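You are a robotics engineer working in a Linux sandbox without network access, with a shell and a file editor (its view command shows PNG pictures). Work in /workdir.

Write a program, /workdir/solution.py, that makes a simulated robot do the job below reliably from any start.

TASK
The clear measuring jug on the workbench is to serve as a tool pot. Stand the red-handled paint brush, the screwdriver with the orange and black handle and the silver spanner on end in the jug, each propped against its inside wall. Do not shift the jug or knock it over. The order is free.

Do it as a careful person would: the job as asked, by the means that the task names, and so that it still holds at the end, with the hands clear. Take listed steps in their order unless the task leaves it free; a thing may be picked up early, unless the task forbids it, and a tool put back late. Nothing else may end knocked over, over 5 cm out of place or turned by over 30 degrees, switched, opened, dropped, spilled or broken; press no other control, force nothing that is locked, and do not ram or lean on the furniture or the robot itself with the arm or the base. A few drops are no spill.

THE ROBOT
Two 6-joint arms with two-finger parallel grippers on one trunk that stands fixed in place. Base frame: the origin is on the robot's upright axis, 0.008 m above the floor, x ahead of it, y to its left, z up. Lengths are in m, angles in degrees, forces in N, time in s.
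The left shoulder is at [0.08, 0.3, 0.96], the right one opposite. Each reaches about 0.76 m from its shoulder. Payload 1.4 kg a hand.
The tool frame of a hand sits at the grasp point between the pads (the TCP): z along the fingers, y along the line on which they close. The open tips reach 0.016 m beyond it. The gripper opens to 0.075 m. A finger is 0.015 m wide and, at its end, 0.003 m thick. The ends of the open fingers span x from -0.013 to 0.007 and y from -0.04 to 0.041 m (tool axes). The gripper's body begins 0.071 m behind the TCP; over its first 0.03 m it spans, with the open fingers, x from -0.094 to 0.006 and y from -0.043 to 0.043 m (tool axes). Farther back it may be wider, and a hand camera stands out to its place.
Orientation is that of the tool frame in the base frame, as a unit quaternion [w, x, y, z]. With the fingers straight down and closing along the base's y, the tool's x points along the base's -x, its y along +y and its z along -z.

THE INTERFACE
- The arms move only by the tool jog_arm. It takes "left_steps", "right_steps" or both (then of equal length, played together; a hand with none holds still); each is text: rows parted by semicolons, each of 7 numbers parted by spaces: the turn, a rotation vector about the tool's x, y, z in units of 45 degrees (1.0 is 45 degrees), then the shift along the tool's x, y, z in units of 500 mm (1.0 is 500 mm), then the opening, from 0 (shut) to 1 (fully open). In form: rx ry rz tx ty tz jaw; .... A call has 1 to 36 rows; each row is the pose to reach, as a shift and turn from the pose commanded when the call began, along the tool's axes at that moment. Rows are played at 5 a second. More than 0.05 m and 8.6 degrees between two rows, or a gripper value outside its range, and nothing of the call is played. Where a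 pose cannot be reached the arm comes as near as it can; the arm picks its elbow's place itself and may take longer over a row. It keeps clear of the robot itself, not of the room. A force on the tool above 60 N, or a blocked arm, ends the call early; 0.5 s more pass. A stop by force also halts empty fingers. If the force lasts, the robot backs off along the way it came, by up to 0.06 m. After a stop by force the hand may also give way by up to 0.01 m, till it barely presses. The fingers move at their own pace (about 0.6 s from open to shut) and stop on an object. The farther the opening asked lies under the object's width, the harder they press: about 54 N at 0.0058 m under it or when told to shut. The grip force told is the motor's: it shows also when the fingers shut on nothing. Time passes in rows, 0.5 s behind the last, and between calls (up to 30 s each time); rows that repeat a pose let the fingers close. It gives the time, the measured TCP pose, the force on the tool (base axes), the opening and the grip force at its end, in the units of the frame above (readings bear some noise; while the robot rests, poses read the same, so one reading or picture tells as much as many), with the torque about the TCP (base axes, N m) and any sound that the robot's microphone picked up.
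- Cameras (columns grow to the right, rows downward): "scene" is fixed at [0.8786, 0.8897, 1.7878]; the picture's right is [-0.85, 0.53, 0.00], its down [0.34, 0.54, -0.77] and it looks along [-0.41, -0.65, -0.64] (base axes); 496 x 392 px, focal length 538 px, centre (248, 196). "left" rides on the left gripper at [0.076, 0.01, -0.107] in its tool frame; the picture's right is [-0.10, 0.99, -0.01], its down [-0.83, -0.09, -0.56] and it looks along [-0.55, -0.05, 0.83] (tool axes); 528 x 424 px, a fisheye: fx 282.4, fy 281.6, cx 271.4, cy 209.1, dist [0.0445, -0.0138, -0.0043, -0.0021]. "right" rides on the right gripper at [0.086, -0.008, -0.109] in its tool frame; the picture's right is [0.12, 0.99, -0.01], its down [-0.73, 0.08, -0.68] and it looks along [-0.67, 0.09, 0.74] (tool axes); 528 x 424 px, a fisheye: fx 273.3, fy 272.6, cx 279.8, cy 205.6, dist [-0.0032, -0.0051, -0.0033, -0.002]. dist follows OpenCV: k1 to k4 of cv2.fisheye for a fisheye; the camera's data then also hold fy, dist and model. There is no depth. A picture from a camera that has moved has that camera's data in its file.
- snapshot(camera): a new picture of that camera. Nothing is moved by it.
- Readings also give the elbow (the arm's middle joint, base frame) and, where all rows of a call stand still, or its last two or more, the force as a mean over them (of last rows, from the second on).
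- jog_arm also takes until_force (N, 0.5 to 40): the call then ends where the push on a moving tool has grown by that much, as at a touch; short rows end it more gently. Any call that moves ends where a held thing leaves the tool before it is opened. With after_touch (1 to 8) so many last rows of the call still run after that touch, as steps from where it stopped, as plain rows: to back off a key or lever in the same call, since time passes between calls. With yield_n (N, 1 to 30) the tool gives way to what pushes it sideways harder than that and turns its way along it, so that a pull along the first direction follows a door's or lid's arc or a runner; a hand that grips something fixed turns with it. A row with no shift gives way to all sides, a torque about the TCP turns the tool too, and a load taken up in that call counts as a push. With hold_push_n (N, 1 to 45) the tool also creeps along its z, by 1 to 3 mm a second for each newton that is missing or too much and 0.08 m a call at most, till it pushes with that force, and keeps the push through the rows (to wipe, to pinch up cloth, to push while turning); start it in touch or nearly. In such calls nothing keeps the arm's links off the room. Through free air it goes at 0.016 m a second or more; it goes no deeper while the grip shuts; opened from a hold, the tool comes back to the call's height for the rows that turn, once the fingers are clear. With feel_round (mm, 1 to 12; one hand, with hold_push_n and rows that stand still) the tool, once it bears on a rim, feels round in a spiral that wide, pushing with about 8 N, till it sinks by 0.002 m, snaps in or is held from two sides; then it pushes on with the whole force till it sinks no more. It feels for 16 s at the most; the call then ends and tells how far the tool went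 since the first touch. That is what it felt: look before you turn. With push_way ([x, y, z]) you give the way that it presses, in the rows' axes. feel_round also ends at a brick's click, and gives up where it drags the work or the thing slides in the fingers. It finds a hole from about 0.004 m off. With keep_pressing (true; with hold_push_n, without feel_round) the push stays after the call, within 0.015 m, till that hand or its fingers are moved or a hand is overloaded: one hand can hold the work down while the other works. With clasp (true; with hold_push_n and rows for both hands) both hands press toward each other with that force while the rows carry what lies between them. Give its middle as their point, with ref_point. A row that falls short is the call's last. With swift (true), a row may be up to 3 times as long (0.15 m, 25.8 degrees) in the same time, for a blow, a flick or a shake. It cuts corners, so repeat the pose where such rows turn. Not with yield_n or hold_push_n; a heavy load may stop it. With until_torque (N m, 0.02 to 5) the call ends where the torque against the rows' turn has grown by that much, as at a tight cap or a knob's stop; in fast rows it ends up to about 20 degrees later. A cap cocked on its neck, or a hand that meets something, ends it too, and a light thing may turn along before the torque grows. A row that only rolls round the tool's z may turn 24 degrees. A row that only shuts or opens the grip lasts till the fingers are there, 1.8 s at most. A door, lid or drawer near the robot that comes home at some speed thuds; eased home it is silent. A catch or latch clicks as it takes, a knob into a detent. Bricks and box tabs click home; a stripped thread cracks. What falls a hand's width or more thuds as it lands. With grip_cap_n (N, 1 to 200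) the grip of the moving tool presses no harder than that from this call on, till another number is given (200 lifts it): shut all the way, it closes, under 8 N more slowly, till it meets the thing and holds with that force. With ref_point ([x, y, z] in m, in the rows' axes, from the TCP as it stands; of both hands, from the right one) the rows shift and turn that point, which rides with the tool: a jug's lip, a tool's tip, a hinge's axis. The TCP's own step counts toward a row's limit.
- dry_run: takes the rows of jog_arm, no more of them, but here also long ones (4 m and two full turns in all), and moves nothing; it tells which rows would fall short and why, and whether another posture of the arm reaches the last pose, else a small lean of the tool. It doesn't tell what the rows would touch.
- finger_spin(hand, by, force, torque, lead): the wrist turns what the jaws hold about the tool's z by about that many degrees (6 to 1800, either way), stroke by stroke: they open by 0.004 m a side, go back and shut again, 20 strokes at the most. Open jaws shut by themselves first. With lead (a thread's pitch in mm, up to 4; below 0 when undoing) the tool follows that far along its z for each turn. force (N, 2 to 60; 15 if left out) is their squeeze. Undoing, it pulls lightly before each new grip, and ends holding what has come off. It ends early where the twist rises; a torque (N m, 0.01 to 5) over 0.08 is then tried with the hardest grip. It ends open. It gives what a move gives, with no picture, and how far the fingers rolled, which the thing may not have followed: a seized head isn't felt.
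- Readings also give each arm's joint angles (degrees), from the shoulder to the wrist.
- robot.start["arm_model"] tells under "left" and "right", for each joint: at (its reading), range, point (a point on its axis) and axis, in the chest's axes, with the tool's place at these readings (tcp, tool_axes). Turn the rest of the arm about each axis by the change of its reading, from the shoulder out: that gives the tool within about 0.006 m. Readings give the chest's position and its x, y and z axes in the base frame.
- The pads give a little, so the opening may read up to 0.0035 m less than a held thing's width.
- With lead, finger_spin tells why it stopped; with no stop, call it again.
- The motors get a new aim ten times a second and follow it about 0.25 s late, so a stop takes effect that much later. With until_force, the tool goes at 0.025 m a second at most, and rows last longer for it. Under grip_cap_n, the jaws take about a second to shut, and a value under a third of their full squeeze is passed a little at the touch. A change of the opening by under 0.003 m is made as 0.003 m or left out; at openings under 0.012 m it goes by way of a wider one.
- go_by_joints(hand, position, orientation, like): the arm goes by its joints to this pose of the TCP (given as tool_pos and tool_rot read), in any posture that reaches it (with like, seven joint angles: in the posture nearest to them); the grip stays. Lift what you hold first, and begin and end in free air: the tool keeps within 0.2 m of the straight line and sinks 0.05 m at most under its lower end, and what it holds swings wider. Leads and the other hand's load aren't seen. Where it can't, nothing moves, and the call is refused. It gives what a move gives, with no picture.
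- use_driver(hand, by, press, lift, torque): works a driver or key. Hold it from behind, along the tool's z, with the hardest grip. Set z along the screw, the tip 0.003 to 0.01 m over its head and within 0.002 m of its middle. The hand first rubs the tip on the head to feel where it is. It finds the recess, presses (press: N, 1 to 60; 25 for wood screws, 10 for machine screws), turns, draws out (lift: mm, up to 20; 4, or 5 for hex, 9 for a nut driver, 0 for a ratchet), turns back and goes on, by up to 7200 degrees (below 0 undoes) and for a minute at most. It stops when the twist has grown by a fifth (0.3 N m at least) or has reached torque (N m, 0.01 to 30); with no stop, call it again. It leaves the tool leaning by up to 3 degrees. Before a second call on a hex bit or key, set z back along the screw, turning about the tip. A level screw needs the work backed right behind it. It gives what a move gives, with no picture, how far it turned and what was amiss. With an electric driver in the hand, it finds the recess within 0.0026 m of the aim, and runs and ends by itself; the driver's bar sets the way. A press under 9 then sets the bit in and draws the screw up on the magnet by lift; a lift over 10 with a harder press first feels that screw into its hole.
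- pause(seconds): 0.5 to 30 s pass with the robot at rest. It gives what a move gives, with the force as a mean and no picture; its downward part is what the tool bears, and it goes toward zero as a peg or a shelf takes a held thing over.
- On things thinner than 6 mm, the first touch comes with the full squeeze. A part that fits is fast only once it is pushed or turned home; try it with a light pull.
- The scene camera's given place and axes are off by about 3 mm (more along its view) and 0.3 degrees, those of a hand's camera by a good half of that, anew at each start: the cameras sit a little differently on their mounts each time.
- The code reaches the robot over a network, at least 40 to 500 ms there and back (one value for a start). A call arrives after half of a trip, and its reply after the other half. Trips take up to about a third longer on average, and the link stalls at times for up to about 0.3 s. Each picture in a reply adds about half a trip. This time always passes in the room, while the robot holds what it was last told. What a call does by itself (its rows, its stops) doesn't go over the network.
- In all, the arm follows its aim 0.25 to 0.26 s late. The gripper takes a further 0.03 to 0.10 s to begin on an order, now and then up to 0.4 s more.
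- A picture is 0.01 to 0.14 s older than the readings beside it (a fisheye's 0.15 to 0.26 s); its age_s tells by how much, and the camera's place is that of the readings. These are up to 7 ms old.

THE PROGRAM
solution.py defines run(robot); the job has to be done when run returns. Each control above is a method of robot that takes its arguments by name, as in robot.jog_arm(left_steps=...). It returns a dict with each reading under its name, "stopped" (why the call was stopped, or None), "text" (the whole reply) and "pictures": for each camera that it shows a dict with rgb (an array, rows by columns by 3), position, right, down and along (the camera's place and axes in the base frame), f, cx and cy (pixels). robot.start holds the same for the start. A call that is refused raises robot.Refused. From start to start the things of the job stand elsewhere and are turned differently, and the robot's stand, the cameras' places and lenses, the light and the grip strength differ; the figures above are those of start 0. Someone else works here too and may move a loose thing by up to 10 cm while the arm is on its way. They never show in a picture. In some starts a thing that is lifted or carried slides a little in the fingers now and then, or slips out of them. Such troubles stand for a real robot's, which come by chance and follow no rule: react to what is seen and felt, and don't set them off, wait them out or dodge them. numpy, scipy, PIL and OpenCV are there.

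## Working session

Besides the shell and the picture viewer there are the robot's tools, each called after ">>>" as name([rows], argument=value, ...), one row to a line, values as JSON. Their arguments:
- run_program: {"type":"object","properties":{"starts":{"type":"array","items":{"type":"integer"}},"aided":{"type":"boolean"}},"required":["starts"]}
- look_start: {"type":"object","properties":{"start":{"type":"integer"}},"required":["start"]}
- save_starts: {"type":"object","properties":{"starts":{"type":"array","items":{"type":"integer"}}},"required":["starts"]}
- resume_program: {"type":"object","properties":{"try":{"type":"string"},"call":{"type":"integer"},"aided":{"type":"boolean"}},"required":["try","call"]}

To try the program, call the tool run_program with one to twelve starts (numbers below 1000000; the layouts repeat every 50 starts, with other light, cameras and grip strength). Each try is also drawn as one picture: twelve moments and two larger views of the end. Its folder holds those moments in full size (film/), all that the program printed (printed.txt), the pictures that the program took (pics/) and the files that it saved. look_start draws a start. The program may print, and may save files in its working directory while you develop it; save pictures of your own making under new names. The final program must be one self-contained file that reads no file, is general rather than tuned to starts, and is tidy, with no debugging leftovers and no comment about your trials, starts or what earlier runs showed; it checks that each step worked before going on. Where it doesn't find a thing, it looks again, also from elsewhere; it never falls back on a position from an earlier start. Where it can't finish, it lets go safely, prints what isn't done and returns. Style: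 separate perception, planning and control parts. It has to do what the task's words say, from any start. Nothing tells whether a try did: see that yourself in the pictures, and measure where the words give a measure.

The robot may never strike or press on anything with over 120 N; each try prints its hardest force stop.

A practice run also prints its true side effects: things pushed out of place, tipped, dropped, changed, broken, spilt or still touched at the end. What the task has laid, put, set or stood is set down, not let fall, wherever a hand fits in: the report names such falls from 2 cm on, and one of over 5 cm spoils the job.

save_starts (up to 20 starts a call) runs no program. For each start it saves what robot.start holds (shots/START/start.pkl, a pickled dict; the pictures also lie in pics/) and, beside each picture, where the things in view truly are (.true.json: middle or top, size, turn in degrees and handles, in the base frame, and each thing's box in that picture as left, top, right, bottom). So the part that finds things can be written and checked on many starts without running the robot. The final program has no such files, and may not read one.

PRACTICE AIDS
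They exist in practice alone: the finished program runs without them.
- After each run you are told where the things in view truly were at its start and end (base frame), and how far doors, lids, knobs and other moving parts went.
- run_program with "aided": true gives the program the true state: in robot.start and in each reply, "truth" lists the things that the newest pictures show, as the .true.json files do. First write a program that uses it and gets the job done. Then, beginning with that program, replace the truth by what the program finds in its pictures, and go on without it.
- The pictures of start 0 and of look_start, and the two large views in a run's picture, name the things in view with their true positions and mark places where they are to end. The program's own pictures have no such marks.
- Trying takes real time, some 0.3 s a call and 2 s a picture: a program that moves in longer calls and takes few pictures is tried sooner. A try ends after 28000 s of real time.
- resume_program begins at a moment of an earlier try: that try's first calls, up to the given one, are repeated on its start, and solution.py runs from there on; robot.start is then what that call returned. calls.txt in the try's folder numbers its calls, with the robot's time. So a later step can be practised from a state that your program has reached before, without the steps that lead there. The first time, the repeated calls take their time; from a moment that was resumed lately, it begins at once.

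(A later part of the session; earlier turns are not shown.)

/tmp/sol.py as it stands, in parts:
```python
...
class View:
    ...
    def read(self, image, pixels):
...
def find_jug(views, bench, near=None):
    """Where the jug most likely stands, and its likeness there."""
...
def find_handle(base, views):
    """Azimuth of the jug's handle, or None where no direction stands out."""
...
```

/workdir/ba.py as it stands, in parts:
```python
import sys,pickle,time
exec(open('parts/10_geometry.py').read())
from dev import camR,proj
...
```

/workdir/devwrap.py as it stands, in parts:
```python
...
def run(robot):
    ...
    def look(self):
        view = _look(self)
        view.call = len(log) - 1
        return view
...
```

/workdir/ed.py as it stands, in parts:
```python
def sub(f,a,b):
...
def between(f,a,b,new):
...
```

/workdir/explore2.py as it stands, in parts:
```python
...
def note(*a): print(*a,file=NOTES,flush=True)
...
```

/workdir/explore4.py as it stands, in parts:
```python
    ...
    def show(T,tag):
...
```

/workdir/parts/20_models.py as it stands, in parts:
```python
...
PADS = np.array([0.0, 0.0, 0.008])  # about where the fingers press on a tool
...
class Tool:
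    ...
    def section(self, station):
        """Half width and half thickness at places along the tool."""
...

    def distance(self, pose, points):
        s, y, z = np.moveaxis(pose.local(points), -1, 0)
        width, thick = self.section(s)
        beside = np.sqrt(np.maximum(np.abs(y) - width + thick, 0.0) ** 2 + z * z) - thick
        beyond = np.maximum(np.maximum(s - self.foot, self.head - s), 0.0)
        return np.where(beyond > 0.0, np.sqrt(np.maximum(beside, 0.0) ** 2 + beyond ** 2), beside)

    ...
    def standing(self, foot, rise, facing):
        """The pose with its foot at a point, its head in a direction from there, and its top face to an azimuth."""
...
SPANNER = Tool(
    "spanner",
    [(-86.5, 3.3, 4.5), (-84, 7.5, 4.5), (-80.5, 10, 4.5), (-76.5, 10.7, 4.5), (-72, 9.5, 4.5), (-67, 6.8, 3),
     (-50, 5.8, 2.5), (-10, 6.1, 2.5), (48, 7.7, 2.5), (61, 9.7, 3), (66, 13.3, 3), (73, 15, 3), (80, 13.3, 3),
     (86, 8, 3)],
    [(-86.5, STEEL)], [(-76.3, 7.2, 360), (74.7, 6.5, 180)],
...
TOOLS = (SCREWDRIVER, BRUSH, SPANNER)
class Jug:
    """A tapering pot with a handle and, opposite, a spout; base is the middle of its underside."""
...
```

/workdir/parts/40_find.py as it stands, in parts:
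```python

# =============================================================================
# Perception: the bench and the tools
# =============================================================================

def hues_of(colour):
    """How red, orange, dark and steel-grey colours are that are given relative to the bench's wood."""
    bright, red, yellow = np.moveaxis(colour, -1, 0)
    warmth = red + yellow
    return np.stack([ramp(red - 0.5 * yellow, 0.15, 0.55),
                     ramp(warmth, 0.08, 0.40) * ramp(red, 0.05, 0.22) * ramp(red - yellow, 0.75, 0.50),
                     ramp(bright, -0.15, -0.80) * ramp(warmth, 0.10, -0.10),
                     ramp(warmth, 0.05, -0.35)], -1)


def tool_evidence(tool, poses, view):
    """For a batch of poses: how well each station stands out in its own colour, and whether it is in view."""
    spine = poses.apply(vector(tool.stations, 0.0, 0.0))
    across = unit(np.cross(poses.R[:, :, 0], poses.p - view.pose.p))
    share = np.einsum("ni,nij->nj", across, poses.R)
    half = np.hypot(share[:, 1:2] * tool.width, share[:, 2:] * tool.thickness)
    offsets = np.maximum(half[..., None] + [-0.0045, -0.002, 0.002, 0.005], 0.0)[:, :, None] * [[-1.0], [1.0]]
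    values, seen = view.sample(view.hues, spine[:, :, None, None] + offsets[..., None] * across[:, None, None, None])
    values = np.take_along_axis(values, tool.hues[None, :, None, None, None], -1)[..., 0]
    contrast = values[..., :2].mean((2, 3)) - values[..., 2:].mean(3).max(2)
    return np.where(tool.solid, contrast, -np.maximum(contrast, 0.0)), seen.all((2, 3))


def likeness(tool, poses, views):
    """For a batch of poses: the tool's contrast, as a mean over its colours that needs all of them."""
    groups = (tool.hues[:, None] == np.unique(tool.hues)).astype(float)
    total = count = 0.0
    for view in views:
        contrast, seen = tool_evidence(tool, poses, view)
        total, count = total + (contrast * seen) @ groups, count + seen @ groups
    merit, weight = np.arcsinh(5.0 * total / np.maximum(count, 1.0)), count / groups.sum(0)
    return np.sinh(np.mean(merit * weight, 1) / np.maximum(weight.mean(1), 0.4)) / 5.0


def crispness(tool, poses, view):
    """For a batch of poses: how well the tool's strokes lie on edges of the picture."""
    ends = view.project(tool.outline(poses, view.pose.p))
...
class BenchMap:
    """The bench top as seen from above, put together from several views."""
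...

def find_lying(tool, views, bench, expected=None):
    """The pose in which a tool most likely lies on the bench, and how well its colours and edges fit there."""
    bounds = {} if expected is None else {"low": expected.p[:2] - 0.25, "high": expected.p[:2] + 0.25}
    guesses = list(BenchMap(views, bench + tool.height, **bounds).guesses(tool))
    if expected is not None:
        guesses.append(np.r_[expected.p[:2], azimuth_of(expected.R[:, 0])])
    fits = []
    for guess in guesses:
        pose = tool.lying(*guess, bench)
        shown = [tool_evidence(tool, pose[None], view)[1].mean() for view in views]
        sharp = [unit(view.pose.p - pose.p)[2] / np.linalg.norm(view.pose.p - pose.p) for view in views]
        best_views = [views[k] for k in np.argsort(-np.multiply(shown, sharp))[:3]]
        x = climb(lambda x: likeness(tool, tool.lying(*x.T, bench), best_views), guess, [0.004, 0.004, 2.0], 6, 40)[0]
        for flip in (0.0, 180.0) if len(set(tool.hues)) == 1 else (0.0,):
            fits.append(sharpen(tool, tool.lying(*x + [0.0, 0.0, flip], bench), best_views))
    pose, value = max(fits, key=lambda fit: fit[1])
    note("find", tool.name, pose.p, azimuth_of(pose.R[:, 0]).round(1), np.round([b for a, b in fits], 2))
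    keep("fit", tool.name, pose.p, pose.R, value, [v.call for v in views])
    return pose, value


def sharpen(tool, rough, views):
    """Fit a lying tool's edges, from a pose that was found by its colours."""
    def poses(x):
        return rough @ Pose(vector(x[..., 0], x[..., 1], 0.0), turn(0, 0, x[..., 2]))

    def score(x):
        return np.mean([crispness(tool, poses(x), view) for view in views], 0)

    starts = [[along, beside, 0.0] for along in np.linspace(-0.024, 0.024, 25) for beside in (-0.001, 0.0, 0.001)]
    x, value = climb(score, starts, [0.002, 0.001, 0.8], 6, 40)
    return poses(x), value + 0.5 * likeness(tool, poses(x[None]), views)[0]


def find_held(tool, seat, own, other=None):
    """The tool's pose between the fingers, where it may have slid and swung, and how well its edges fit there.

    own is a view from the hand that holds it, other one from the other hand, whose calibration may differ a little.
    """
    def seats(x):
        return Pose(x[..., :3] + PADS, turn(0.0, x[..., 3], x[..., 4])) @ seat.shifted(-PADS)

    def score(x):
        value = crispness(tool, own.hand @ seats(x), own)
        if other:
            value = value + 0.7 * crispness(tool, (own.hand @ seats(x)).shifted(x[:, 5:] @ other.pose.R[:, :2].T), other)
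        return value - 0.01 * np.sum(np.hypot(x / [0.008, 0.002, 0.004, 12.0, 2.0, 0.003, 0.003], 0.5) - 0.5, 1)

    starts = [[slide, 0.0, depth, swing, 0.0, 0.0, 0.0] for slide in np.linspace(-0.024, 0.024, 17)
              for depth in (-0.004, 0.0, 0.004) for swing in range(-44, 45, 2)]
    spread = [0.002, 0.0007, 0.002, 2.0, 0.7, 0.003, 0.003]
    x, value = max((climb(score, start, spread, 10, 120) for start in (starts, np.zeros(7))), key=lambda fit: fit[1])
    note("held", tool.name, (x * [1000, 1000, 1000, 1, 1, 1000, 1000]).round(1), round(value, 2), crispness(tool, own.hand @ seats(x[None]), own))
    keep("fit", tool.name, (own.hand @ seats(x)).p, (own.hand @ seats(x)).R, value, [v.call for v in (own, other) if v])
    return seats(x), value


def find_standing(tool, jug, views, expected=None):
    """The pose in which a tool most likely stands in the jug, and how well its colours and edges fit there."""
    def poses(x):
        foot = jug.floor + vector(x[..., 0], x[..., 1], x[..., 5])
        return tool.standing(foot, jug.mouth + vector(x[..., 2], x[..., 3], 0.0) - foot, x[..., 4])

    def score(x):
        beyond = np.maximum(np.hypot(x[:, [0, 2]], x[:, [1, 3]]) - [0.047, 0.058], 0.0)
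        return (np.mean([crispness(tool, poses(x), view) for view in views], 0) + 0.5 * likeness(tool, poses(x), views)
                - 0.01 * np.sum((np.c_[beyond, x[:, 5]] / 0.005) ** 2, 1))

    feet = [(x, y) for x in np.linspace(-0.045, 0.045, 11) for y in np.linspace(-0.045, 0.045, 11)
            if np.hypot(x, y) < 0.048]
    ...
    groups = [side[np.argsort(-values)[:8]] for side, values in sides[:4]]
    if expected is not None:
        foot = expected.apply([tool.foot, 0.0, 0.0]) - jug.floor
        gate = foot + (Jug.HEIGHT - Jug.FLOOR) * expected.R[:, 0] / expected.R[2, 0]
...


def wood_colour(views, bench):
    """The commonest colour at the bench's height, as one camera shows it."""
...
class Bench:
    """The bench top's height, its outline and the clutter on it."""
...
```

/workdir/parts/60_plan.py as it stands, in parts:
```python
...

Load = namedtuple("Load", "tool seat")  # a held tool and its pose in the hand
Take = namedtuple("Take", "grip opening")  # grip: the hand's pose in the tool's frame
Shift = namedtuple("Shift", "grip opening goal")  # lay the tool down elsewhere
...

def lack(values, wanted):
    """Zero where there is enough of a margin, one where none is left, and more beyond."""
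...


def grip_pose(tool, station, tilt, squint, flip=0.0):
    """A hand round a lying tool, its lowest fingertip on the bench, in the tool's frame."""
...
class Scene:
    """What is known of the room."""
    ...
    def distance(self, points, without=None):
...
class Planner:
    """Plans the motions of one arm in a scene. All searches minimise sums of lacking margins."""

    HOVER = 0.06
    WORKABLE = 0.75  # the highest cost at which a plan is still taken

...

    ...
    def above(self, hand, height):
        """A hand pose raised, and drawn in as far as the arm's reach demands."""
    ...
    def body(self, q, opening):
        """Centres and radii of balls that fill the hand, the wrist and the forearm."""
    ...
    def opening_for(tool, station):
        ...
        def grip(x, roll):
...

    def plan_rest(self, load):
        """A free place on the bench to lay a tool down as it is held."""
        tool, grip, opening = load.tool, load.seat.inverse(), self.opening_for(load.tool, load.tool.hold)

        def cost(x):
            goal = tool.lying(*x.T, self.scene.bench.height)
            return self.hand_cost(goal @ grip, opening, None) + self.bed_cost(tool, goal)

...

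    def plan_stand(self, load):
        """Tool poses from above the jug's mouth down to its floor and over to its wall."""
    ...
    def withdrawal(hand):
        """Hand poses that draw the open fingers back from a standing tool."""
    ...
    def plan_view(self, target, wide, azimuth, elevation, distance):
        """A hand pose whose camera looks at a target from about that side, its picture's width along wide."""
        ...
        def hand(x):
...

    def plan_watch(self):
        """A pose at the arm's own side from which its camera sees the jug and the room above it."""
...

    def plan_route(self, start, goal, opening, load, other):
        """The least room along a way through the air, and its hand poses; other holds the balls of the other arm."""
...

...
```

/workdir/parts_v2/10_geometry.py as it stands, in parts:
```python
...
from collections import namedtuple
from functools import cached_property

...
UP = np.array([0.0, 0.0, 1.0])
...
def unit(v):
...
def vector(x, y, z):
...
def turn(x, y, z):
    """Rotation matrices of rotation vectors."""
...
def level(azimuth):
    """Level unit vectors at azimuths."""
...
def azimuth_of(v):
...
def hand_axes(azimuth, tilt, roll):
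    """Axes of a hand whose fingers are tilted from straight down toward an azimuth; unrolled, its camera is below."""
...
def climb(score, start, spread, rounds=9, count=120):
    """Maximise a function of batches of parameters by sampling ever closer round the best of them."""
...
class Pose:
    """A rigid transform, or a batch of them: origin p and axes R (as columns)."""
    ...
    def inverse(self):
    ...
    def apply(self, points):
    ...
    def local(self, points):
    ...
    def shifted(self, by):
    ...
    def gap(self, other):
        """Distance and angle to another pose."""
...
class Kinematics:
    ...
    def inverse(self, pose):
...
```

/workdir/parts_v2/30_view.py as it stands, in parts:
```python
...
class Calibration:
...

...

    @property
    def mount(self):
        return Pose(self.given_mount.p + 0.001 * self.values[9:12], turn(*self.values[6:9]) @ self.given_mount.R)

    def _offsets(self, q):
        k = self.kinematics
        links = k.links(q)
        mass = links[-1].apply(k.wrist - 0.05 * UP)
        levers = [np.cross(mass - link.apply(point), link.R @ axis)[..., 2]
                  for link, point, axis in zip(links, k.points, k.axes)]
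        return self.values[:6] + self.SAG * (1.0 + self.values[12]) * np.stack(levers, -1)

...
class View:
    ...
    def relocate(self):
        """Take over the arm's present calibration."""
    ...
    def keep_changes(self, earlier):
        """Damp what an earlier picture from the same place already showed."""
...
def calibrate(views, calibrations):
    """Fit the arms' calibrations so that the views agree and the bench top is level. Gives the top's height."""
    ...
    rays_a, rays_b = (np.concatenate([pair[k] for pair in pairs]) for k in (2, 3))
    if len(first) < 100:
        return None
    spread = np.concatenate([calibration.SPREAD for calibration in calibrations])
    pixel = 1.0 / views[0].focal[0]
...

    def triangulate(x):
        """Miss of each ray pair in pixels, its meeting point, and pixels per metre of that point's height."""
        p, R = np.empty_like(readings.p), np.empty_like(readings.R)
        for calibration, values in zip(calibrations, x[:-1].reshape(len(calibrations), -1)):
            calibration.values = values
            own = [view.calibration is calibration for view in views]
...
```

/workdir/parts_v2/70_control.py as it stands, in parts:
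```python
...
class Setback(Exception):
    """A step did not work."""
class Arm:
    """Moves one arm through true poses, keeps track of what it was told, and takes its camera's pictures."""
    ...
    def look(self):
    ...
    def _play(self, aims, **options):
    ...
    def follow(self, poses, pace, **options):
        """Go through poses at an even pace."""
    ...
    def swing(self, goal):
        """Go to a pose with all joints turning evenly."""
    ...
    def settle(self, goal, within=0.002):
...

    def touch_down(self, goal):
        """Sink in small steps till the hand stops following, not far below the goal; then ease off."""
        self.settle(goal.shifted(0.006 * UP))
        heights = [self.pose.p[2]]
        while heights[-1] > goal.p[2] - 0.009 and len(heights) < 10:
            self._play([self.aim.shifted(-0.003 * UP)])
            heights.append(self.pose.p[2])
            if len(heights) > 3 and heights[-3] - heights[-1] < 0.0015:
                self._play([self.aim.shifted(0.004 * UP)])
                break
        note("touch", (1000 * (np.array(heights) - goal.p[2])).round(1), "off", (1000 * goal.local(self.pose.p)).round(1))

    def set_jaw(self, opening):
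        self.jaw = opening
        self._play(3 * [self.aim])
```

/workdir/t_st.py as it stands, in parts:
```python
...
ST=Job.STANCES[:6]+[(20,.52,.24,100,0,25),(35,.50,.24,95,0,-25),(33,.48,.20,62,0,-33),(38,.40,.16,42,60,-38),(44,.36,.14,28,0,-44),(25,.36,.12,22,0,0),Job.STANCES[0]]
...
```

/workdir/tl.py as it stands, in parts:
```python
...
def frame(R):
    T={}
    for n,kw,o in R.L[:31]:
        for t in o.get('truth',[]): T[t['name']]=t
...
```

```bash
cd /workdir && python - <<'EOF'
from ed import *
between('70_control.py','    def touch_down(self, goal):','    def set_jaw','''    def touch_down(self, goal):
        """Sink in small steps till the hand stops following, not far below the goal; then ease off."""
        self.settle(goal.shifted(0.010 * UP))
        heights = []
        for step in [0.005] + 12 * [0.003]:
            self._play([self.aim.shifted(-step * UP)])
            heights.append(self.pose.p[2])
            if len(heights) > 3 and heights[-3] - heights[-1] < 0.0015:
                self._play([self.aim.shifted(0.004 * UP)])
                break
            if heights[-1] < goal.p[2] - 0.014:
                break
        note("touch", (1000 * (np.array(heights) - goal.p[2])).round(1), "off", (1000 * goal.local(self.pose.p)).round(1))

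''')
sub('30_view.py','''    if len(first) < 100:
        return None
''','''    crossing = np.array([views[i].calibration is not views[j].calibration for i, j in zip(first, second)])
    if len(first) < 100:
        return None
''')
sub('30_view.py','''    triangulate(x)
    for view in views:
        view.relocate()
    return 0.001 * x[-1]
''','''    shared = np.count_nonzero(crossing & (np.abs(triangulate(x)[0]) < 2.0))
    note("calibrate", len(first), crossing.sum(), shared)
    for view in views:
        view.relocate()
    return 0.001 * x[-1] if shared >= 40 else None
''')
between('40_find.py','def find_lying(','def find_held','''def find_lying(tool, views, bench, expected=None):
    """The pose in which a tool most likely lies on the bench, and how well its colours and edges fit there."""
    bounds = {} if expected is None else {"low": expected.p[:2] - 0.25, "high": expected.p[:2] + 0.25}
    guesses = [tool.lying(*guess, bench) for guess in BenchMap(views, bench + tool.height, **bounds).guesses(tool)]
    fits = []
    for guess in guesses + ([expected] if expected else []):
        shown = [tool_evidence(tool, guess[None], view)[1].mean() for view in views]
        sharp = [unit(view.pose.p - guess.p)[2] / np.linalg.norm(view.pose.p - guess.p) for view in views]
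        best_views = [views[k] for k in np.argsort(-np.multiply(shown, sharp))[:3]]
        x = climb(lambda x: likeness(tool, nudged(guess, x), best_views), np.zeros(3), [0.004, 0.004, 2.0], 6, 40)[0]
        for flip in (0.0, 180.0) if len(set(tool.hues)) == 1 else (0.0,):
            fits.append(sharpen(tool, nudged(guess, x + [0.0, 0.0, flip]), best_views, 0.024, 0.001))
    pose, value = max(fits, key=lambda fit: fit[1])
    note("find", tool.name, pose.p, azimuth_of(pose.R[:, 0]).round(1), np.round([b for a, b in fits], 2))
    keep("fit", tool.name, pose.p, pose.R, value, [v.call for v in views])
    return pose, value


def nudged(pose, x):
    """A lying tool's pose moved along it, across it and round the upright."""
    return pose @ Pose(vector(x[..., 0], x[..., 1], 0.0), turn(0, 0, x[..., 2]))


def sharpen(tool, rough, views, along, across):
    """Fit a lying tool's edges within about so far along and across a rough pose. Gives the pose and its score."""
    def score(x):
        return np.mean([crispness(tool, nudged(rough, x), view) for view in views], 0)

    starts = [[a, b, 0.0] for a in np.linspace(-along, along, 25) for b in np.linspace(-across, across, 9)]
    x, value = climb(score, starts, [0.002, 0.001, 0.8], 6, 40)
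    return nudged(rough, x), value + 0.5 * likeness(tool, nudged(rough, x[None]), views)[0]


''')
open('parts/80_job.py','w').write('''

# =============================================================================
# Control: the job
# =============================================================================

class Job:
    # Stances for looking round: inward swivel, reach, height over the shoulder, tilt, roll and extra inward turn.
    HOME = (0, 0.28, 0.10, 16, 0, 0)
    BENCH_STANCES = [(12, 0.40, 0.13, 28, -85, 0), (0, 0.46, 0.10, 30, 0, 0), (-8, 0.37, 0.11, 20, 80, 0),
                     (8, 0.50, 0.15, 42, 100, 0), (12, 0.42, 0.14, 55, 15, 35)]
    MIDDLE_STANCES = [(20, 0.52, 0.24, 100, 0, 25), (35, 0.50, 0.24, 95, 0, -25), (33, 0.48, 0.20, 62, 0, -33),
                      (40, 0.38, 0.14, 33, 0, -40), (25, 0.36, 0.12, 22, 0, 0)]
    LYING_SCORE, CLOSE_SCORE, HELD_SCORE, STANDING_SCORE, JUG_SCORE = 0.38, 0.2, 0.2, 0.18, 0.3
    SHUT = 0.003
    TRIES = 4

    def __init__(self, robot):
        self.arms = [Arm(robot, side) for side in ("left", "right")]
        self.scene = None
        self.planners, self.loads = {}, {}
        self.last_beds = {}  # where the tools lay that have left their places on the bench
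        self.done = set()

    def other(self, arm):
        return self.arms[arm is self.arms[0]]

    def by_nearness(self, place):
        return sorted(self.arms, key=lambda arm: np.linalg.norm(place - self.planners[arm].pivot))

    # ---- moving about

    @staticmethod
    def stance(arm, swivel, reach, height, tilt, roll, inward):
        pivot, shoulder = arm.kinematics.points[:2]
        side = np.sign(pivot[1])
        place = [*pivot[:2], shoulder[2] + height] + reach * level(-side * swivel)
        return Pose(place, hand_axes(-side * (swivel + inward), tilt, side * roll))

    def travel(self, arm, goal):
        if np.all(arm.pose.gap(goal) < (0.015, 2.5)) and abs(arm.jaw - arm.opening) < 0.005:
            return
        other, load = self.other(arm), self.loads.get(arm)
        balls = self.planners[other].body(other.kinematics.inverse(other.pose), other.opening)
        room, route = self.planners[arm].plan_route(arm.pose, goal, max(arm.jaw, arm.opening), load, balls)
        if room < 0.002:
            raise Setback("there is no clear way for the arm")
        arm.follow(route, arm.STEADY if load else arm.BRISK)

    def lift(self, arm):
        arm.follow([self.planners[arm].above(arm.pose, height) for height in (0.025, Planner.HOVER)], arm.GENTLE)

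    def look_from(self, arm, pose):
        arm.jaw = self.SHUT
        self.travel(arm, pose)
        return arm.look()

    def watch(self, arm):
        """Take the arm aside and picture the jug."""
        return self.look_from(arm, self.planners[arm].plan_watch())

    # ---- finding things

    def survey(self):
        for arm in self.arms:
            arm.follow([arm.pose.shifted(max(arm.kinematics.points[1, 2] + 0.01 - arm.pose.p[2], 0.0) * UP)], arm.BRISK)
            arm.jaw = self.SHUT
            arm.swing(self.stance(arm, *self.HOME))
        views = []
        for change in (np.zeros(6), (3, -0.02, 0.02, 8, -15, -8)):
            for arm in self.arms:
                for stance in (*self.BENCH_STANCES, *self.MIDDLE_STANCES, self.HOME):
                    arm.swing(self.stance(arm, *np.add(stance, change)))
                    views.append(arm.look())
            self.scene = self.read_scene(views)
            if self.scene:
                self.planners = {arm: Planner(arm.calibration, self.scene) for arm in self.arms}
                return
        raise Setback("the bench or the jug was not found")

    def read_scene(self, views):
        height = calibrate(views, [arm.calibration for arm in self.arms])
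        if height is None:
            return None
        for arm in self.arms:
            own = [view for view in views if view.calibration is arm.calibration]
            wood = wood_colour(own, height)
            arm.wood += wood
            for view in own:
                view.colour -= wood
        keep("cal", height, [arm.calibration.values for arm in self.arms], [arm.wood for arm in self.arms])
        base, value = find_jug(views, height)
        keep("jug", base)
        if value < self.JUG_SCORE:
            return None
        fits = {tool: find_lying(tool, views, height) for tool in TOOLS}
        lying = {tool: pose for tool, (pose, value) in fits.items() if value > self.LYING_SCORE}

        def known(points):
            return np.min([np.linalg.norm(points - base, axis=-1) - 0.08]
                          + [tool.distance(pose, points) - tool.height - 0.012 for tool, pose in lying.items()], 0)

        return Scene(Bench(views, height, known), Jug(base, find_handle(base, views)), lying)

    def spot(self, tool, views, expected=None):
        """Note where these views show the tool lying; false where they do not."""
        pose, value = find_lying(tool, views, self.scene.bench.height, expected)
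        if value < self.LYING_SCORE:
            return False
        self.scene.standing.pop(tool, None)
        self.scene.lying[tool] = pose
        return True

    def inspect(self, tool, views):
        """Note how these views show the tool standing in the jug; false where they do not."""
        pose, value = find_standing(tool, self.scene.jug, views, self.scene.standing.get(tool))
        if value < self.STANDING_SCORE:
            return False
        self.scene.standing[tool] = pose
        self.done.add(tool)
        return True

    def look_over(self, place):
        """Two pictures of a part of the bench."""
        arm = self.by_nearness(place)[0]
        planner = self.planners[arm]
        inward = azimuth_of(planner.pivot - place)
        return [self.look_from(arm, planner.plan_view(spot, level(inward + 90.0), inward, 65.0, 0.33))
                for spot in place + [[-0.05], [0.05]] * level(inward)]

    def search(self, tool):
        """Find a tool again: near its last place, else anywhere on the bench or in the jug."""
        bed = self.last_beds.pop(tool, None)
        if bed and self.spot(tool, self.look_over(bed.p), bed):
            return
        views = []
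        for arm in self.arms:
            self.watch(self.other(arm))
            for swivel in (-25.0, 0.0, 25.0):
                place = self.planners[arm].pivot * [1.0, 1.0, 0.0] + self.scene.bench.height * UP + 0.48 * level(swivel)
                with suppress(Setback):
                    views += self.look_over(place)
        if not (views and self.spot(tool, views)) and not self.inspect(tool, [self.watch(arm) for arm in self.arms]):
            raise Setback("it was not found")

    def check_jug(self, view):
        """Whether a view shows the jug in its place."""
        jug = self.scene.jug
        base, value = find_jug([view], self.scene.bench.height, jug.base)
        note("jug moved", (1000 * (base - jug.base)).round(1), round(value, 2))
        return value > self.JUG_SCORE and np.linalg.norm(base - jug.base) < 0.012

    def follow_jug(self, arm):
        """See that the jug is in its place, or find it anew from several sides. Gives the arm's last view of it."""
        view = self.watch(arm)
        if self.check_jug(view):
            return view
        planner, old = self.planners[arm], self.scene.jug.base
        views = [view] + [self.look_from(arm, planner.plan_watch(side, 45.0, 0.3)) for side in (100.0, 150.0)]
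        base, value = find_jug(views, self.scene.bench.height, old)
        if value < self.JUG_SCORE:
            raise Setback("the jug was not found")
        self.scene.jug = Jug(base, find_handle(base, views))
        self.scene.standing = {tool: pose.shifted(base - old) for tool, pose in self.scene.standing.items()}
        return self.watch(arm)

    # ---- on the bench

    def choose(self, tool):
        """The arm and the plan for the next step with a lying tool."""
        best, choice = np.inf, None
        for detour, method in ((0.0, Planner.plan_take), (0.35, Planner.plan_shift), (0.8, Planner.plan_rake)):
            for arm in self.by_nearness(self.scene.lying[tool].p):
                if best > detour + 0.05:
                    cost, plan = method(self.planners[arm], tool)
                    note("plan", arm.side, type(plan).__name__, round(cost, 2))
                    if cost < Planner.WORKABLE and cost + detour < best:
                        best, choice = cost + detour, (arm, plan)
        if not choice:
            raise Setback("no hand can get at it")
        return choice

    def sight(self, arm, tool, least):
        """Refine a lying tool's pose in the picture of the hand over it; false where it has left that place."""
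        known = self.scene.lying[tool]
        pose, value = sharpen(tool, known, [arm.look()], 0.008, 0.005)
        note("sight", tool.name, round(value, 2), (1000 * known.local(pose.p)[:2]).round(1), pose.gap(known)[1].round(1))
        keep("fit", tool.name, pose.p, pose.R, value, [arm.call])
        if value > least:
            self.scene.lying[tool] = pose
        return value > least

    def approach(self, arm, tool, plan):
        """Bring the open fingers down to the tool, looking at it on the way; false where it has moved."""
        planner, lying = self.planners[arm], self.scene.lying
        arm.jaw = plan.opening
        self.travel(arm, planner.above(lying[tool] @ plan.grip, Planner.HOVER))
        if not self.sight(arm, tool, self.LYING_SCORE):
            return False
        arm.follow([planner.above(lying[tool] @ plan.grip, 2.0 * tool.height + 0.012)], arm.GENTLE)
        if not isinstance(plan, Rake) and not self.sight(arm, tool, self.CLOSE_SCORE):
            return False
        self.lower(arm, lying[tool] @ plan.grip)
        return isinstance(plan, Rake) or self.sight(arm, tool, self.CLOSE_SCORE)

    def lower(self, arm, goal):
        heights = np.linspace(arm.pose.p[2] - goal.p[2], 0.012, 3)[1:]
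        arm.follow([self.planners[arm].above(goal, height) for height in heights], arm.GENTLE)
        arm.touch_down(goal)

    def leave(self, arm, tool):
        """Raise the hand from a tool that is no longer where it was last seen."""
        self.last_beds[tool] = self.scene.lying.pop(tool)
        if arm.pose.p[2] < self.scene.bench.height + Planner.HOVER:
            self.lift(arm)

    def check_grip(self, arm):
        if not self.loads[arm].fits(arm.opening):
            raise Setback("it does not sit between the fingers")

    def pick_up(self, arm, tool, plan):
        arm.set_jaw(0.0)
        along = self.scene.lying[tool].local(arm.pose.p)[0] - plan.grip.p[0]
        load = Load(tool, plan.grip.shifted([along, 0.0, 0.0]).inverse())
        if not load.fits(arm.opening):
            arm.set_jaw(plan.opening)
            raise Setback("the fingers missed it")
        self.loads[arm] = load
        self.leave(arm, tool)
        self.check_grip(arm)

    def lay_down(self, arm, plan):
        goal = plan.goal @ plan.grip
        self.travel(arm, self.planners[arm].above(goal, Planner.HOVER))
        self.lower(arm, goal)
        self.scene.lying[self.loads.pop(arm).tool] = plan.goal
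        arm.set_jaw(plan.opening)
        self.lift(arm)

    def rake(self, arm, tool, plan):
        end = arm.pose.shifted(plan.pull + 0.001 * UP)
        arm.follow([end, end.shifted(-0.012 * unit(plan.pull))], arm.GENTLE)
        self.scene.lying[tool] = self.scene.lying[tool].shifted(plan.pull)
        self.leave(arm, tool)

    def fetch(self, tool):
        """Get the tool into a hand by its head, first bringing it to where that can be done. Gives the arm."""
        for _ in range(8):
            if tool not in self.scene.lying:
                self.search(tool)
                if tool in self.done:
                    return None
            arm, plan = self.choose(tool)
            self.follow_jug(self.other(arm))
            if not self.approach(arm, tool, plan):
                self.leave(arm, tool)
            elif isinstance(plan, Rake):
                self.rake(arm, tool, plan)
            else:
                self.pick_up(arm, tool, plan)
                if isinstance(plan, Take):
                    return arm
                self.lay_down(arm, plan)
        raise Setback("it could not be taken up")

    # ---- at the jug

    def measure_load(self, arm, backdrop):
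        """See how the tool sits in the hand. Gives how far that moves its foot, or None where it does not show."""
        self.check_grip(arm)
        (tool, seat), side_view = self.loads[arm], self.other(arm).look()
        if not self.check_jug(side_view):
            raise Setback("the jug is not in its place")
        found, value = find_held(tool, seat, arm.look(), side_view.keep_changes(backdrop))
        if value < self.HELD_SCORE:
            return None
        self.loads[arm] = Load(tool, found)
        return np.linalg.norm(found.apply([tool.foot, 0.0, 0.0]) - seat.apply([tool.foot, 0.0, 0.0]))

    def line_up(self, arm, backdrop):
        """Bring the tool's foot over the jug's mouth. Gives the tool's way in."""
        for _ in range(4):
            cost, path = self.planners[arm].plan_stand(self.loads[arm])
            if cost > Planner.WORKABLE:
                raise Setback("there is no way into the jug as it is held")
            self.travel(arm, path[0] @ self.loads[arm].seat.inverse())
            change = self.measure_load(arm, backdrop)
            if change is None:
                raise Setback("it does not show in the hand")
            if change < 0.012:
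                break
        return path

    def insert(self, arm, path, backdrop):
        """Lower the tool in stages and lean it over; after a setback, draw it out the way it came."""
        try:
            for stage in (path[:2], path[2:5], path[5:8]):
                hands = stage @ self.loads[arm].seat.inverse()
                arm.follow(hands, arm.GENTLE)
                arm.settle(hands[-1], 0.003)
                self.measure_load(arm, backdrop)
            hands = path[8:] @ self.loads[arm].seat.inverse()
            arm.follow(hands.shifted(0.012 * UP), arm.GENTLE)
            arm.touch_down(hands[-1])
        except Setback:
            hands = path[-2::-1] @ self.loads[arm].seat.inverse()
            arm.follow([hand for hand in hands[:-1] if hand.p[2] > arm.pose.p[2]] + [hands[-1]], arm.GENTLE)
            raise

    def stand(self, arm):
        backdrop = self.follow_jug(self.other(arm))
        self.insert(arm, self.line_up(arm, backdrop), backdrop)
        tool, seat = self.loads.pop(arm)
        self.scene.standing[tool] = arm.pose @ seat
        keep("release", tool.name, (arm.pose @ seat).p, (arm.pose @ seat).R)
        arm.set_jaw(arm.opening + 0.02)
        arm.follow(Planner.withdrawal(arm.pose)[1:], arm.GENTLE)
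        note("extra", arm.look().call)
        if tool is SPANNER:
            note("extra", [self.look_from(a, self.planners[a].plan_watch(*v)).call for a, v in ((arm, (150, 30, 0.22)), (arm, (95, 40, 0.22)), (self.other(arm), (165, 40, 0.24)))])
        views = [self.watch(each) for each in self.arms]
        for each in list(self.scene.standing):
            self.inspect(each, views)
        if tool not in self.done:
            raise Setback("it does not show in the jug")

    # ---- the whole job

    def recover(self, arm):
        """After a setback, get the hand empty and into free air."""
        if arm in self.loads and arm.opening < self.SHUT:
            del self.loads[arm]
        if arm.pose.p[2] < self.scene.bench.height + 0.05:
            self.lift(arm)
        if arm in self.loads:
            self.lay_down(arm, self.planners[arm].plan_rest(self.loads[arm]))

    def run(self):
        self.survey()
        tries = dict.fromkeys(TOOLS, 0)
        while waiting := [tool for tool in TOOLS if tool not in self.done and tries[tool] < self.TRIES]:
            tool = min(waiting, key=lambda tool: tries[tool] // 3)
            tries[tool] += 1
            try:
                if arm := self.fetch(tool):
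                    self.stand(arm)
            except Setback as setback:
                print(f"{tool.name}: {setback}")
                note("SETBACK", tool.name, setback)
                for arm in self.arms:
                    self.recover(arm)
        for arm in self.arms:
            self.watch(arm)


def run(robot):
    job = Job(robot)
    try:
        job.run()
    except Setback as setback:
        print(f"Stopped: {setback}")
    missing = [tool.name for tool in TOOLS if tool not in job.done]
    print(f"Not standing in the jug: {', '.join(missing)}" if missing else "All three tools stand in the jug")
''')
sub('10_geometry.py','from functools import','from contextlib import suppress\nfrom functools import')
sub('60_plan.py','''Load = namedtuple("Load", "tool seat")  # a held tool and its pose in the hand
''','')
sub('60_plan.py','def lack(values','''class Load(namedtuple("Load", "tool seat")):
    """A held tool and its pose in the hand."""

    def fits(self, opening):
        """Whether the fingers' opening matches the tool's width where they press on it."""
        width = 2.0 * self.tool.section(self.seat.local(PADS)[0])[0]
        return 0.7 * width - 0.002 < opening < width + 0.009


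def lack(values''')
sub('60_plan.py','WORKABLE = 0.75','WORKABLE = 1.0')
between('60_plan.py','    def plan_watch(self):','    def plan_route','''    def plan_watch(self, azimuth=118.0, elevation=25.0, distance=0.34):
        """A pose at the arm's own side from which its camera sees the jug and the room above it."""
        return self.plan_view(self.scene.jug.mouth + (0.3 * distance - 0.092) * UP, UP, azimuth * self.side, elevation, distance)

''')
sub('/workdir/devwrap.py','view.call = len(log) - 1','view.call = self.call = len(log) - 1')
sub('/workdir/tl.py','R.L[:31]','R.L[:[k[0] for k in R.K if k[1]=="cal"][-1]+1]')
EOF
./build.sh; cat t_st.py
```

```text
1620 solution.py
from off import *
s=survey(SURVEYS[0])
ST=Job.STANCES[:6]+[(20,.52,.24,100,0,25),(35,.50,.24,95,0,-25),(33,.48,.20,62,0,-33),(38,.40,.16,42,60,-38),(44,.36,.14,28,0,-44),(25,.36,.12,22,0,0),Job.STANCES[0]]
for h in HANDS:
    c=s.C[h];P=Planner(c,None);a=types.SimpleNamespace(kinematics=c.kinematics);k=c.kinematics;last=None
    for st in ST:
        p=Job.stance(a,*st);q,sp=k.solve(p)
        if last is not None:
            C,r=P.body(np.linspace(last,q,20),.003)
            print(h,st,q.round(),'spare %.3f slack %.0f'%(sp,P.joint_slack(q)),'low %.3f minx %.3f'%((C[...,2]-r).min(),(C[...,0]-r)[np.abs(C[...,1])<.2].min(initial=9)),(p@c.mount).p)
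        last=q
    break
print(k.low,k.high)
```

```bash
cd /workdir && python - <<'EOF'
from ed import *
between('60_plan.py','    def plan_rest(self, load):','        def cost(x):\n            goal = tool.lying(*x.T','''    def plan_rest(self, load):
        """A free place on the bench to lay a held tool down."""
        tool = load.tool
        grip, opening = grip_pose(tool, load.station, 12.0, 0.0), self.opening_for(tool, load.station)

''')
between('60_plan.py','    def fits(self, opening):','def lack(values','''    @property
    def station(self):
        """The place along the tool where the fingers press on it."""
        return self.seat.local(PADS)[0]

    def fits(self, opening):
        width = 2.0 * self.tool.section(self.station)[0]
        return 0.7 * width - 0.002 < opening < width + 0.009


''')
between('80_job.py','    def lay_down(self, arm, plan):','    def rake(','''    def lay_down(self, arm, plan):
        (tool, seat), goal = self.loads[arm], plan.goal @ plan.grip
        droop = max(plan.goal.p[2] - tool.foot_at(goal @ seat)[2], 0.0)
        self.travel(arm, self.planners[arm].above(goal, Planner.HOVER + droop))
        self.lower(arm, goal)
        del self.loads[arm]
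        self.scene.lying[tool] = plan.goal
        arm.set_jaw(plan.opening)
        self.lift(arm)

''')
sub('20_models.py','    def distance(self, pose, points):','''    def foot_at(self, pose):
        return pose.apply([self.foot, 0.0, 0.0])

    def distance(self, pose, points):''')
sub('40_find.py','expected.apply([tool.foot, 0.0, 0.0])','tool.foot_at(expected)')
sub('80_job.py','found.apply([tool.foot, 0.0, 0.0]) - seat.apply([tool.foot, 0.0, 0.0])','tool.foot_at(found) - tool.foot_at(seat)')
sub('80_job.py','''            arm, plan = self.choose(tool)
            self.follow_jug(self.other(arm))
''','''            self.follow_jug(self.by_nearness(self.scene.lying[tool].p)[1])
            arm, plan = self.choose(tool)
            self.step_aside(self.other(arm))
''')
between('80_job.py','    def watch(self, arm):','    # ---- finding things','''    def step_aside(self, arm):
        """Take the arm to where it is out of the way and sees the jug."""
        arm.jaw = self.SHUT
        self.travel(arm, self.planners[arm].plan_watch())

    def watch(self, arm):
        self.step_aside(arm)
        return arm.look()

''')
between('80_job.py','    def recover(self, arm):','    def run(self):','''    def recover(self, arm):
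        """After a setback, get the hand empty and into free air."""
        for _ in range(3):
            if arm in self.loads and arm.opening < self.SHUT:
                del self.loads[arm]
            with suppress(Setback):
                if arm.pose.p[2] < self.scene.bench.height + 0.05:
                    self.lift(arm)
                if arm in self.loads:
                    self.lay_down(arm, self.planners[arm].plan_rest(self.loads[arm]))
                return
        with suppress(Setback):
            lowest = arm.pose.shifted((self.scene.bench.height + 0.02 - arm.pose.p[2]) * UP)
            arm.follow([lowest], arm.GENTLE, until_force=12.0)
        arm.set_jaw(arm.opening + 0.02)
        raise Setback(f"the {arm.side} arm has no clear way")

''')
sub('80_job.py','''        for arm in self.arms:
            self.watch(arm)

''','''        for arm in self.arms:
            self.step_aside(arm)

''')
sub('80_job.py','            self.watch(self.other(arm))\n            for swivel','            self.step_aside(self.other(arm))\n            for swivel')
s=open('t_st.py').read();i=s.index('ST=');j=s.index('\n',i)
s=s[:i]+"S=[*Job.BENCH_STANCES,*Job.MIDDLE_STANCES,Job.HOME];ST=[Job.HOME]+S+[tuple(np.add(x,(3,-.02,.02,8,-15,-8)).round(2).tolist()) for x in S]"+s[j:]
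open('t_st.py','w').write(s)
EOF
./build.sh; python t_st.py | sed 's/  */ /g'
```

```text
1644 solution.py
left (12, 0.4, 0.13, 28, -85, 0) [ 4. 8. 77. 68. 86. 78.] spare 0.077 slack 19 low 1.044 minx 0.268 [0.371 0.151 1.183]
left (0, 0.46, 0.1, 30, 0, 0) [-0. 28. 53. 69. 90. -0.] spare 0.029 slack 18 low 1.044 minx 0.336 [0.393 0.306 1.117]
left (-8, 0.37, 0.11, 20, 80, 0) [ -0. 8. 78. 74. 93. -73.] spare 0.078 slack 13 low 1.044 minx 9.000 [0.369 0.426 1.173]
left (8, 0.5, 0.15, 42, 100, 0) [ 14. 16. 71. 51. 94. -95.] spare 0.064 slack 22 low 1.054 minx 0.426 [0.507 0.317 1.207]
left (12, 0.42, 0.14, 55, 15, 35) [ 2. 2. 89. 44. 55. -45.] spare 0.106 slack 43 low 1.081 minx 0.402 [0.398 0.331 1.101]
left (20, 0.52, 0.24, 100, 0, 25) [ 9. 6. 103. -32. 54. 7.] spare 0.149 slack 55 low 1.063 minx 0.402 [0.485 0.195 1.1 ]
left (35, 0.5, 0.24, 95, 0, -25) [ 47. 2. 103. -21. 127. -4.] spare 0.148 slack 49 low 1.072 minx 0.143 [0.367 0.038 1.109]
left (33, 0.48, 0.2, 62, 0, -33) [ 43. 16. 63. 47. 127. 24.] spare 0.047 slack 39 low 1.081 minx 0.143 [0.325 0.045 1.141]
left (40, 0.38, 0.14, 33, 0, -40) [ 46. 14. 62. 79. 113. 41.] spare 0.045 slack 8 low 1.084 minx 0.174 [0.221 0.062 1.15 ]
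left (25, 0.36, 0.12, 22, 0, 0) [25. 13. 67. 78. 90. -0.] spare 0.054 slack 9 low 1.064 minx 0.174 [0.282 0.203 1.154]
left (0, 0.28, 0.1, 16, 0, 0) [-0. -1. 86. 79. 90. -0.] spare 0.100 slack 8 low 1.044 minx 0.260 [0.23 0.306 1.146]
left (15.0, 0.38, 0.15, 36.0, -100.0, -8.0) [ 9. -7. 93. 58. 91. 102.] spare 0.117 slack 17 low 1.044 minx 0.243 [0.358 0.128 1.206]
left (3.0, 0.44, 0.12, 38.0, -15.0, -8.0) [ 3. 14. 71. 57. 95. 21.] spare 0.063 slack 30 low 1.064 minx 0.324 [0.369 0.25 1.119]
left (-5.0, 0.35, 0.13, 28.0, 65.0, -8.0) [ 4. 2. 82. 70. 98. -50.] spare 0.088 slack 17 low 1.063 minx 9.000 [0.315 0.388 1.176]
left (11.0, 0.48, 0.17, 50.0, 85.0, -8.0) [ 21. 11. 77. 44. 103. -74.] spare 0.077 slack 43 low 1.074 minx 0.306 [0.449 0.295 1.202]
left (15.0, 0.4, 0.16, 63.0, 0.0, 27.0) [ 3. -8. 100. 32. 56. -20.] spare 0.138 slack 55 low 1.077 minx 0.305 [0.348 0.293 1.098]
left (23.0, 0.5, 0.26, 108.0, -15.0, 17.0) [ 13. 1. 112. -43. 64. 24.] spare 0.177 slack 46 low 1.066 minx 0.386 [0.448 0.146 1.109]
left (38.0, 0.48, 0.26, 103.0, -15.0, -33.0) [ 52. -0. 109. -38. 136. 1.] spare 0.169 slack 40 low 1.079 minx 0.124 [ 0.346 -0.003 1.116]
left (36.0, 0.46, 0.22, 70.0, -15.0, -41.0) [ 50. 9. 73. 41. 140. 41.] spare 0.067 slack 36 low 1.088 minx 0.124 [0.301 0.003 1.143]
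left (43.0, 0.36, 0.16, 41.0, -15.0, -48.0) [ 52. 6. 69. 79. 124. 65.] spare 0.060 slack 8 low 1.104 minx 0.132 [0.191 0.028 1.152]
left (28.0, 0.34, 0.14, 30.0, -15.0, -8.0) [27. 1. 78. 71. 94. 21.] spare 0.078 slack 16 low 1.084 minx 0.132 [0.237 0.169 1.157]
left (3.0, 0.26, 0.12, 24.0, -15.0, -8.0) [ 1. -11. 92. 75. 93. 21.] spare 0.117 slack 12 low 1.063 minx 0.202 [0.202 0.261 1.15 ]
[-148. -88. 2. -88. 2. -118.] [173. 118. 175. 88. 178. 118.]
```

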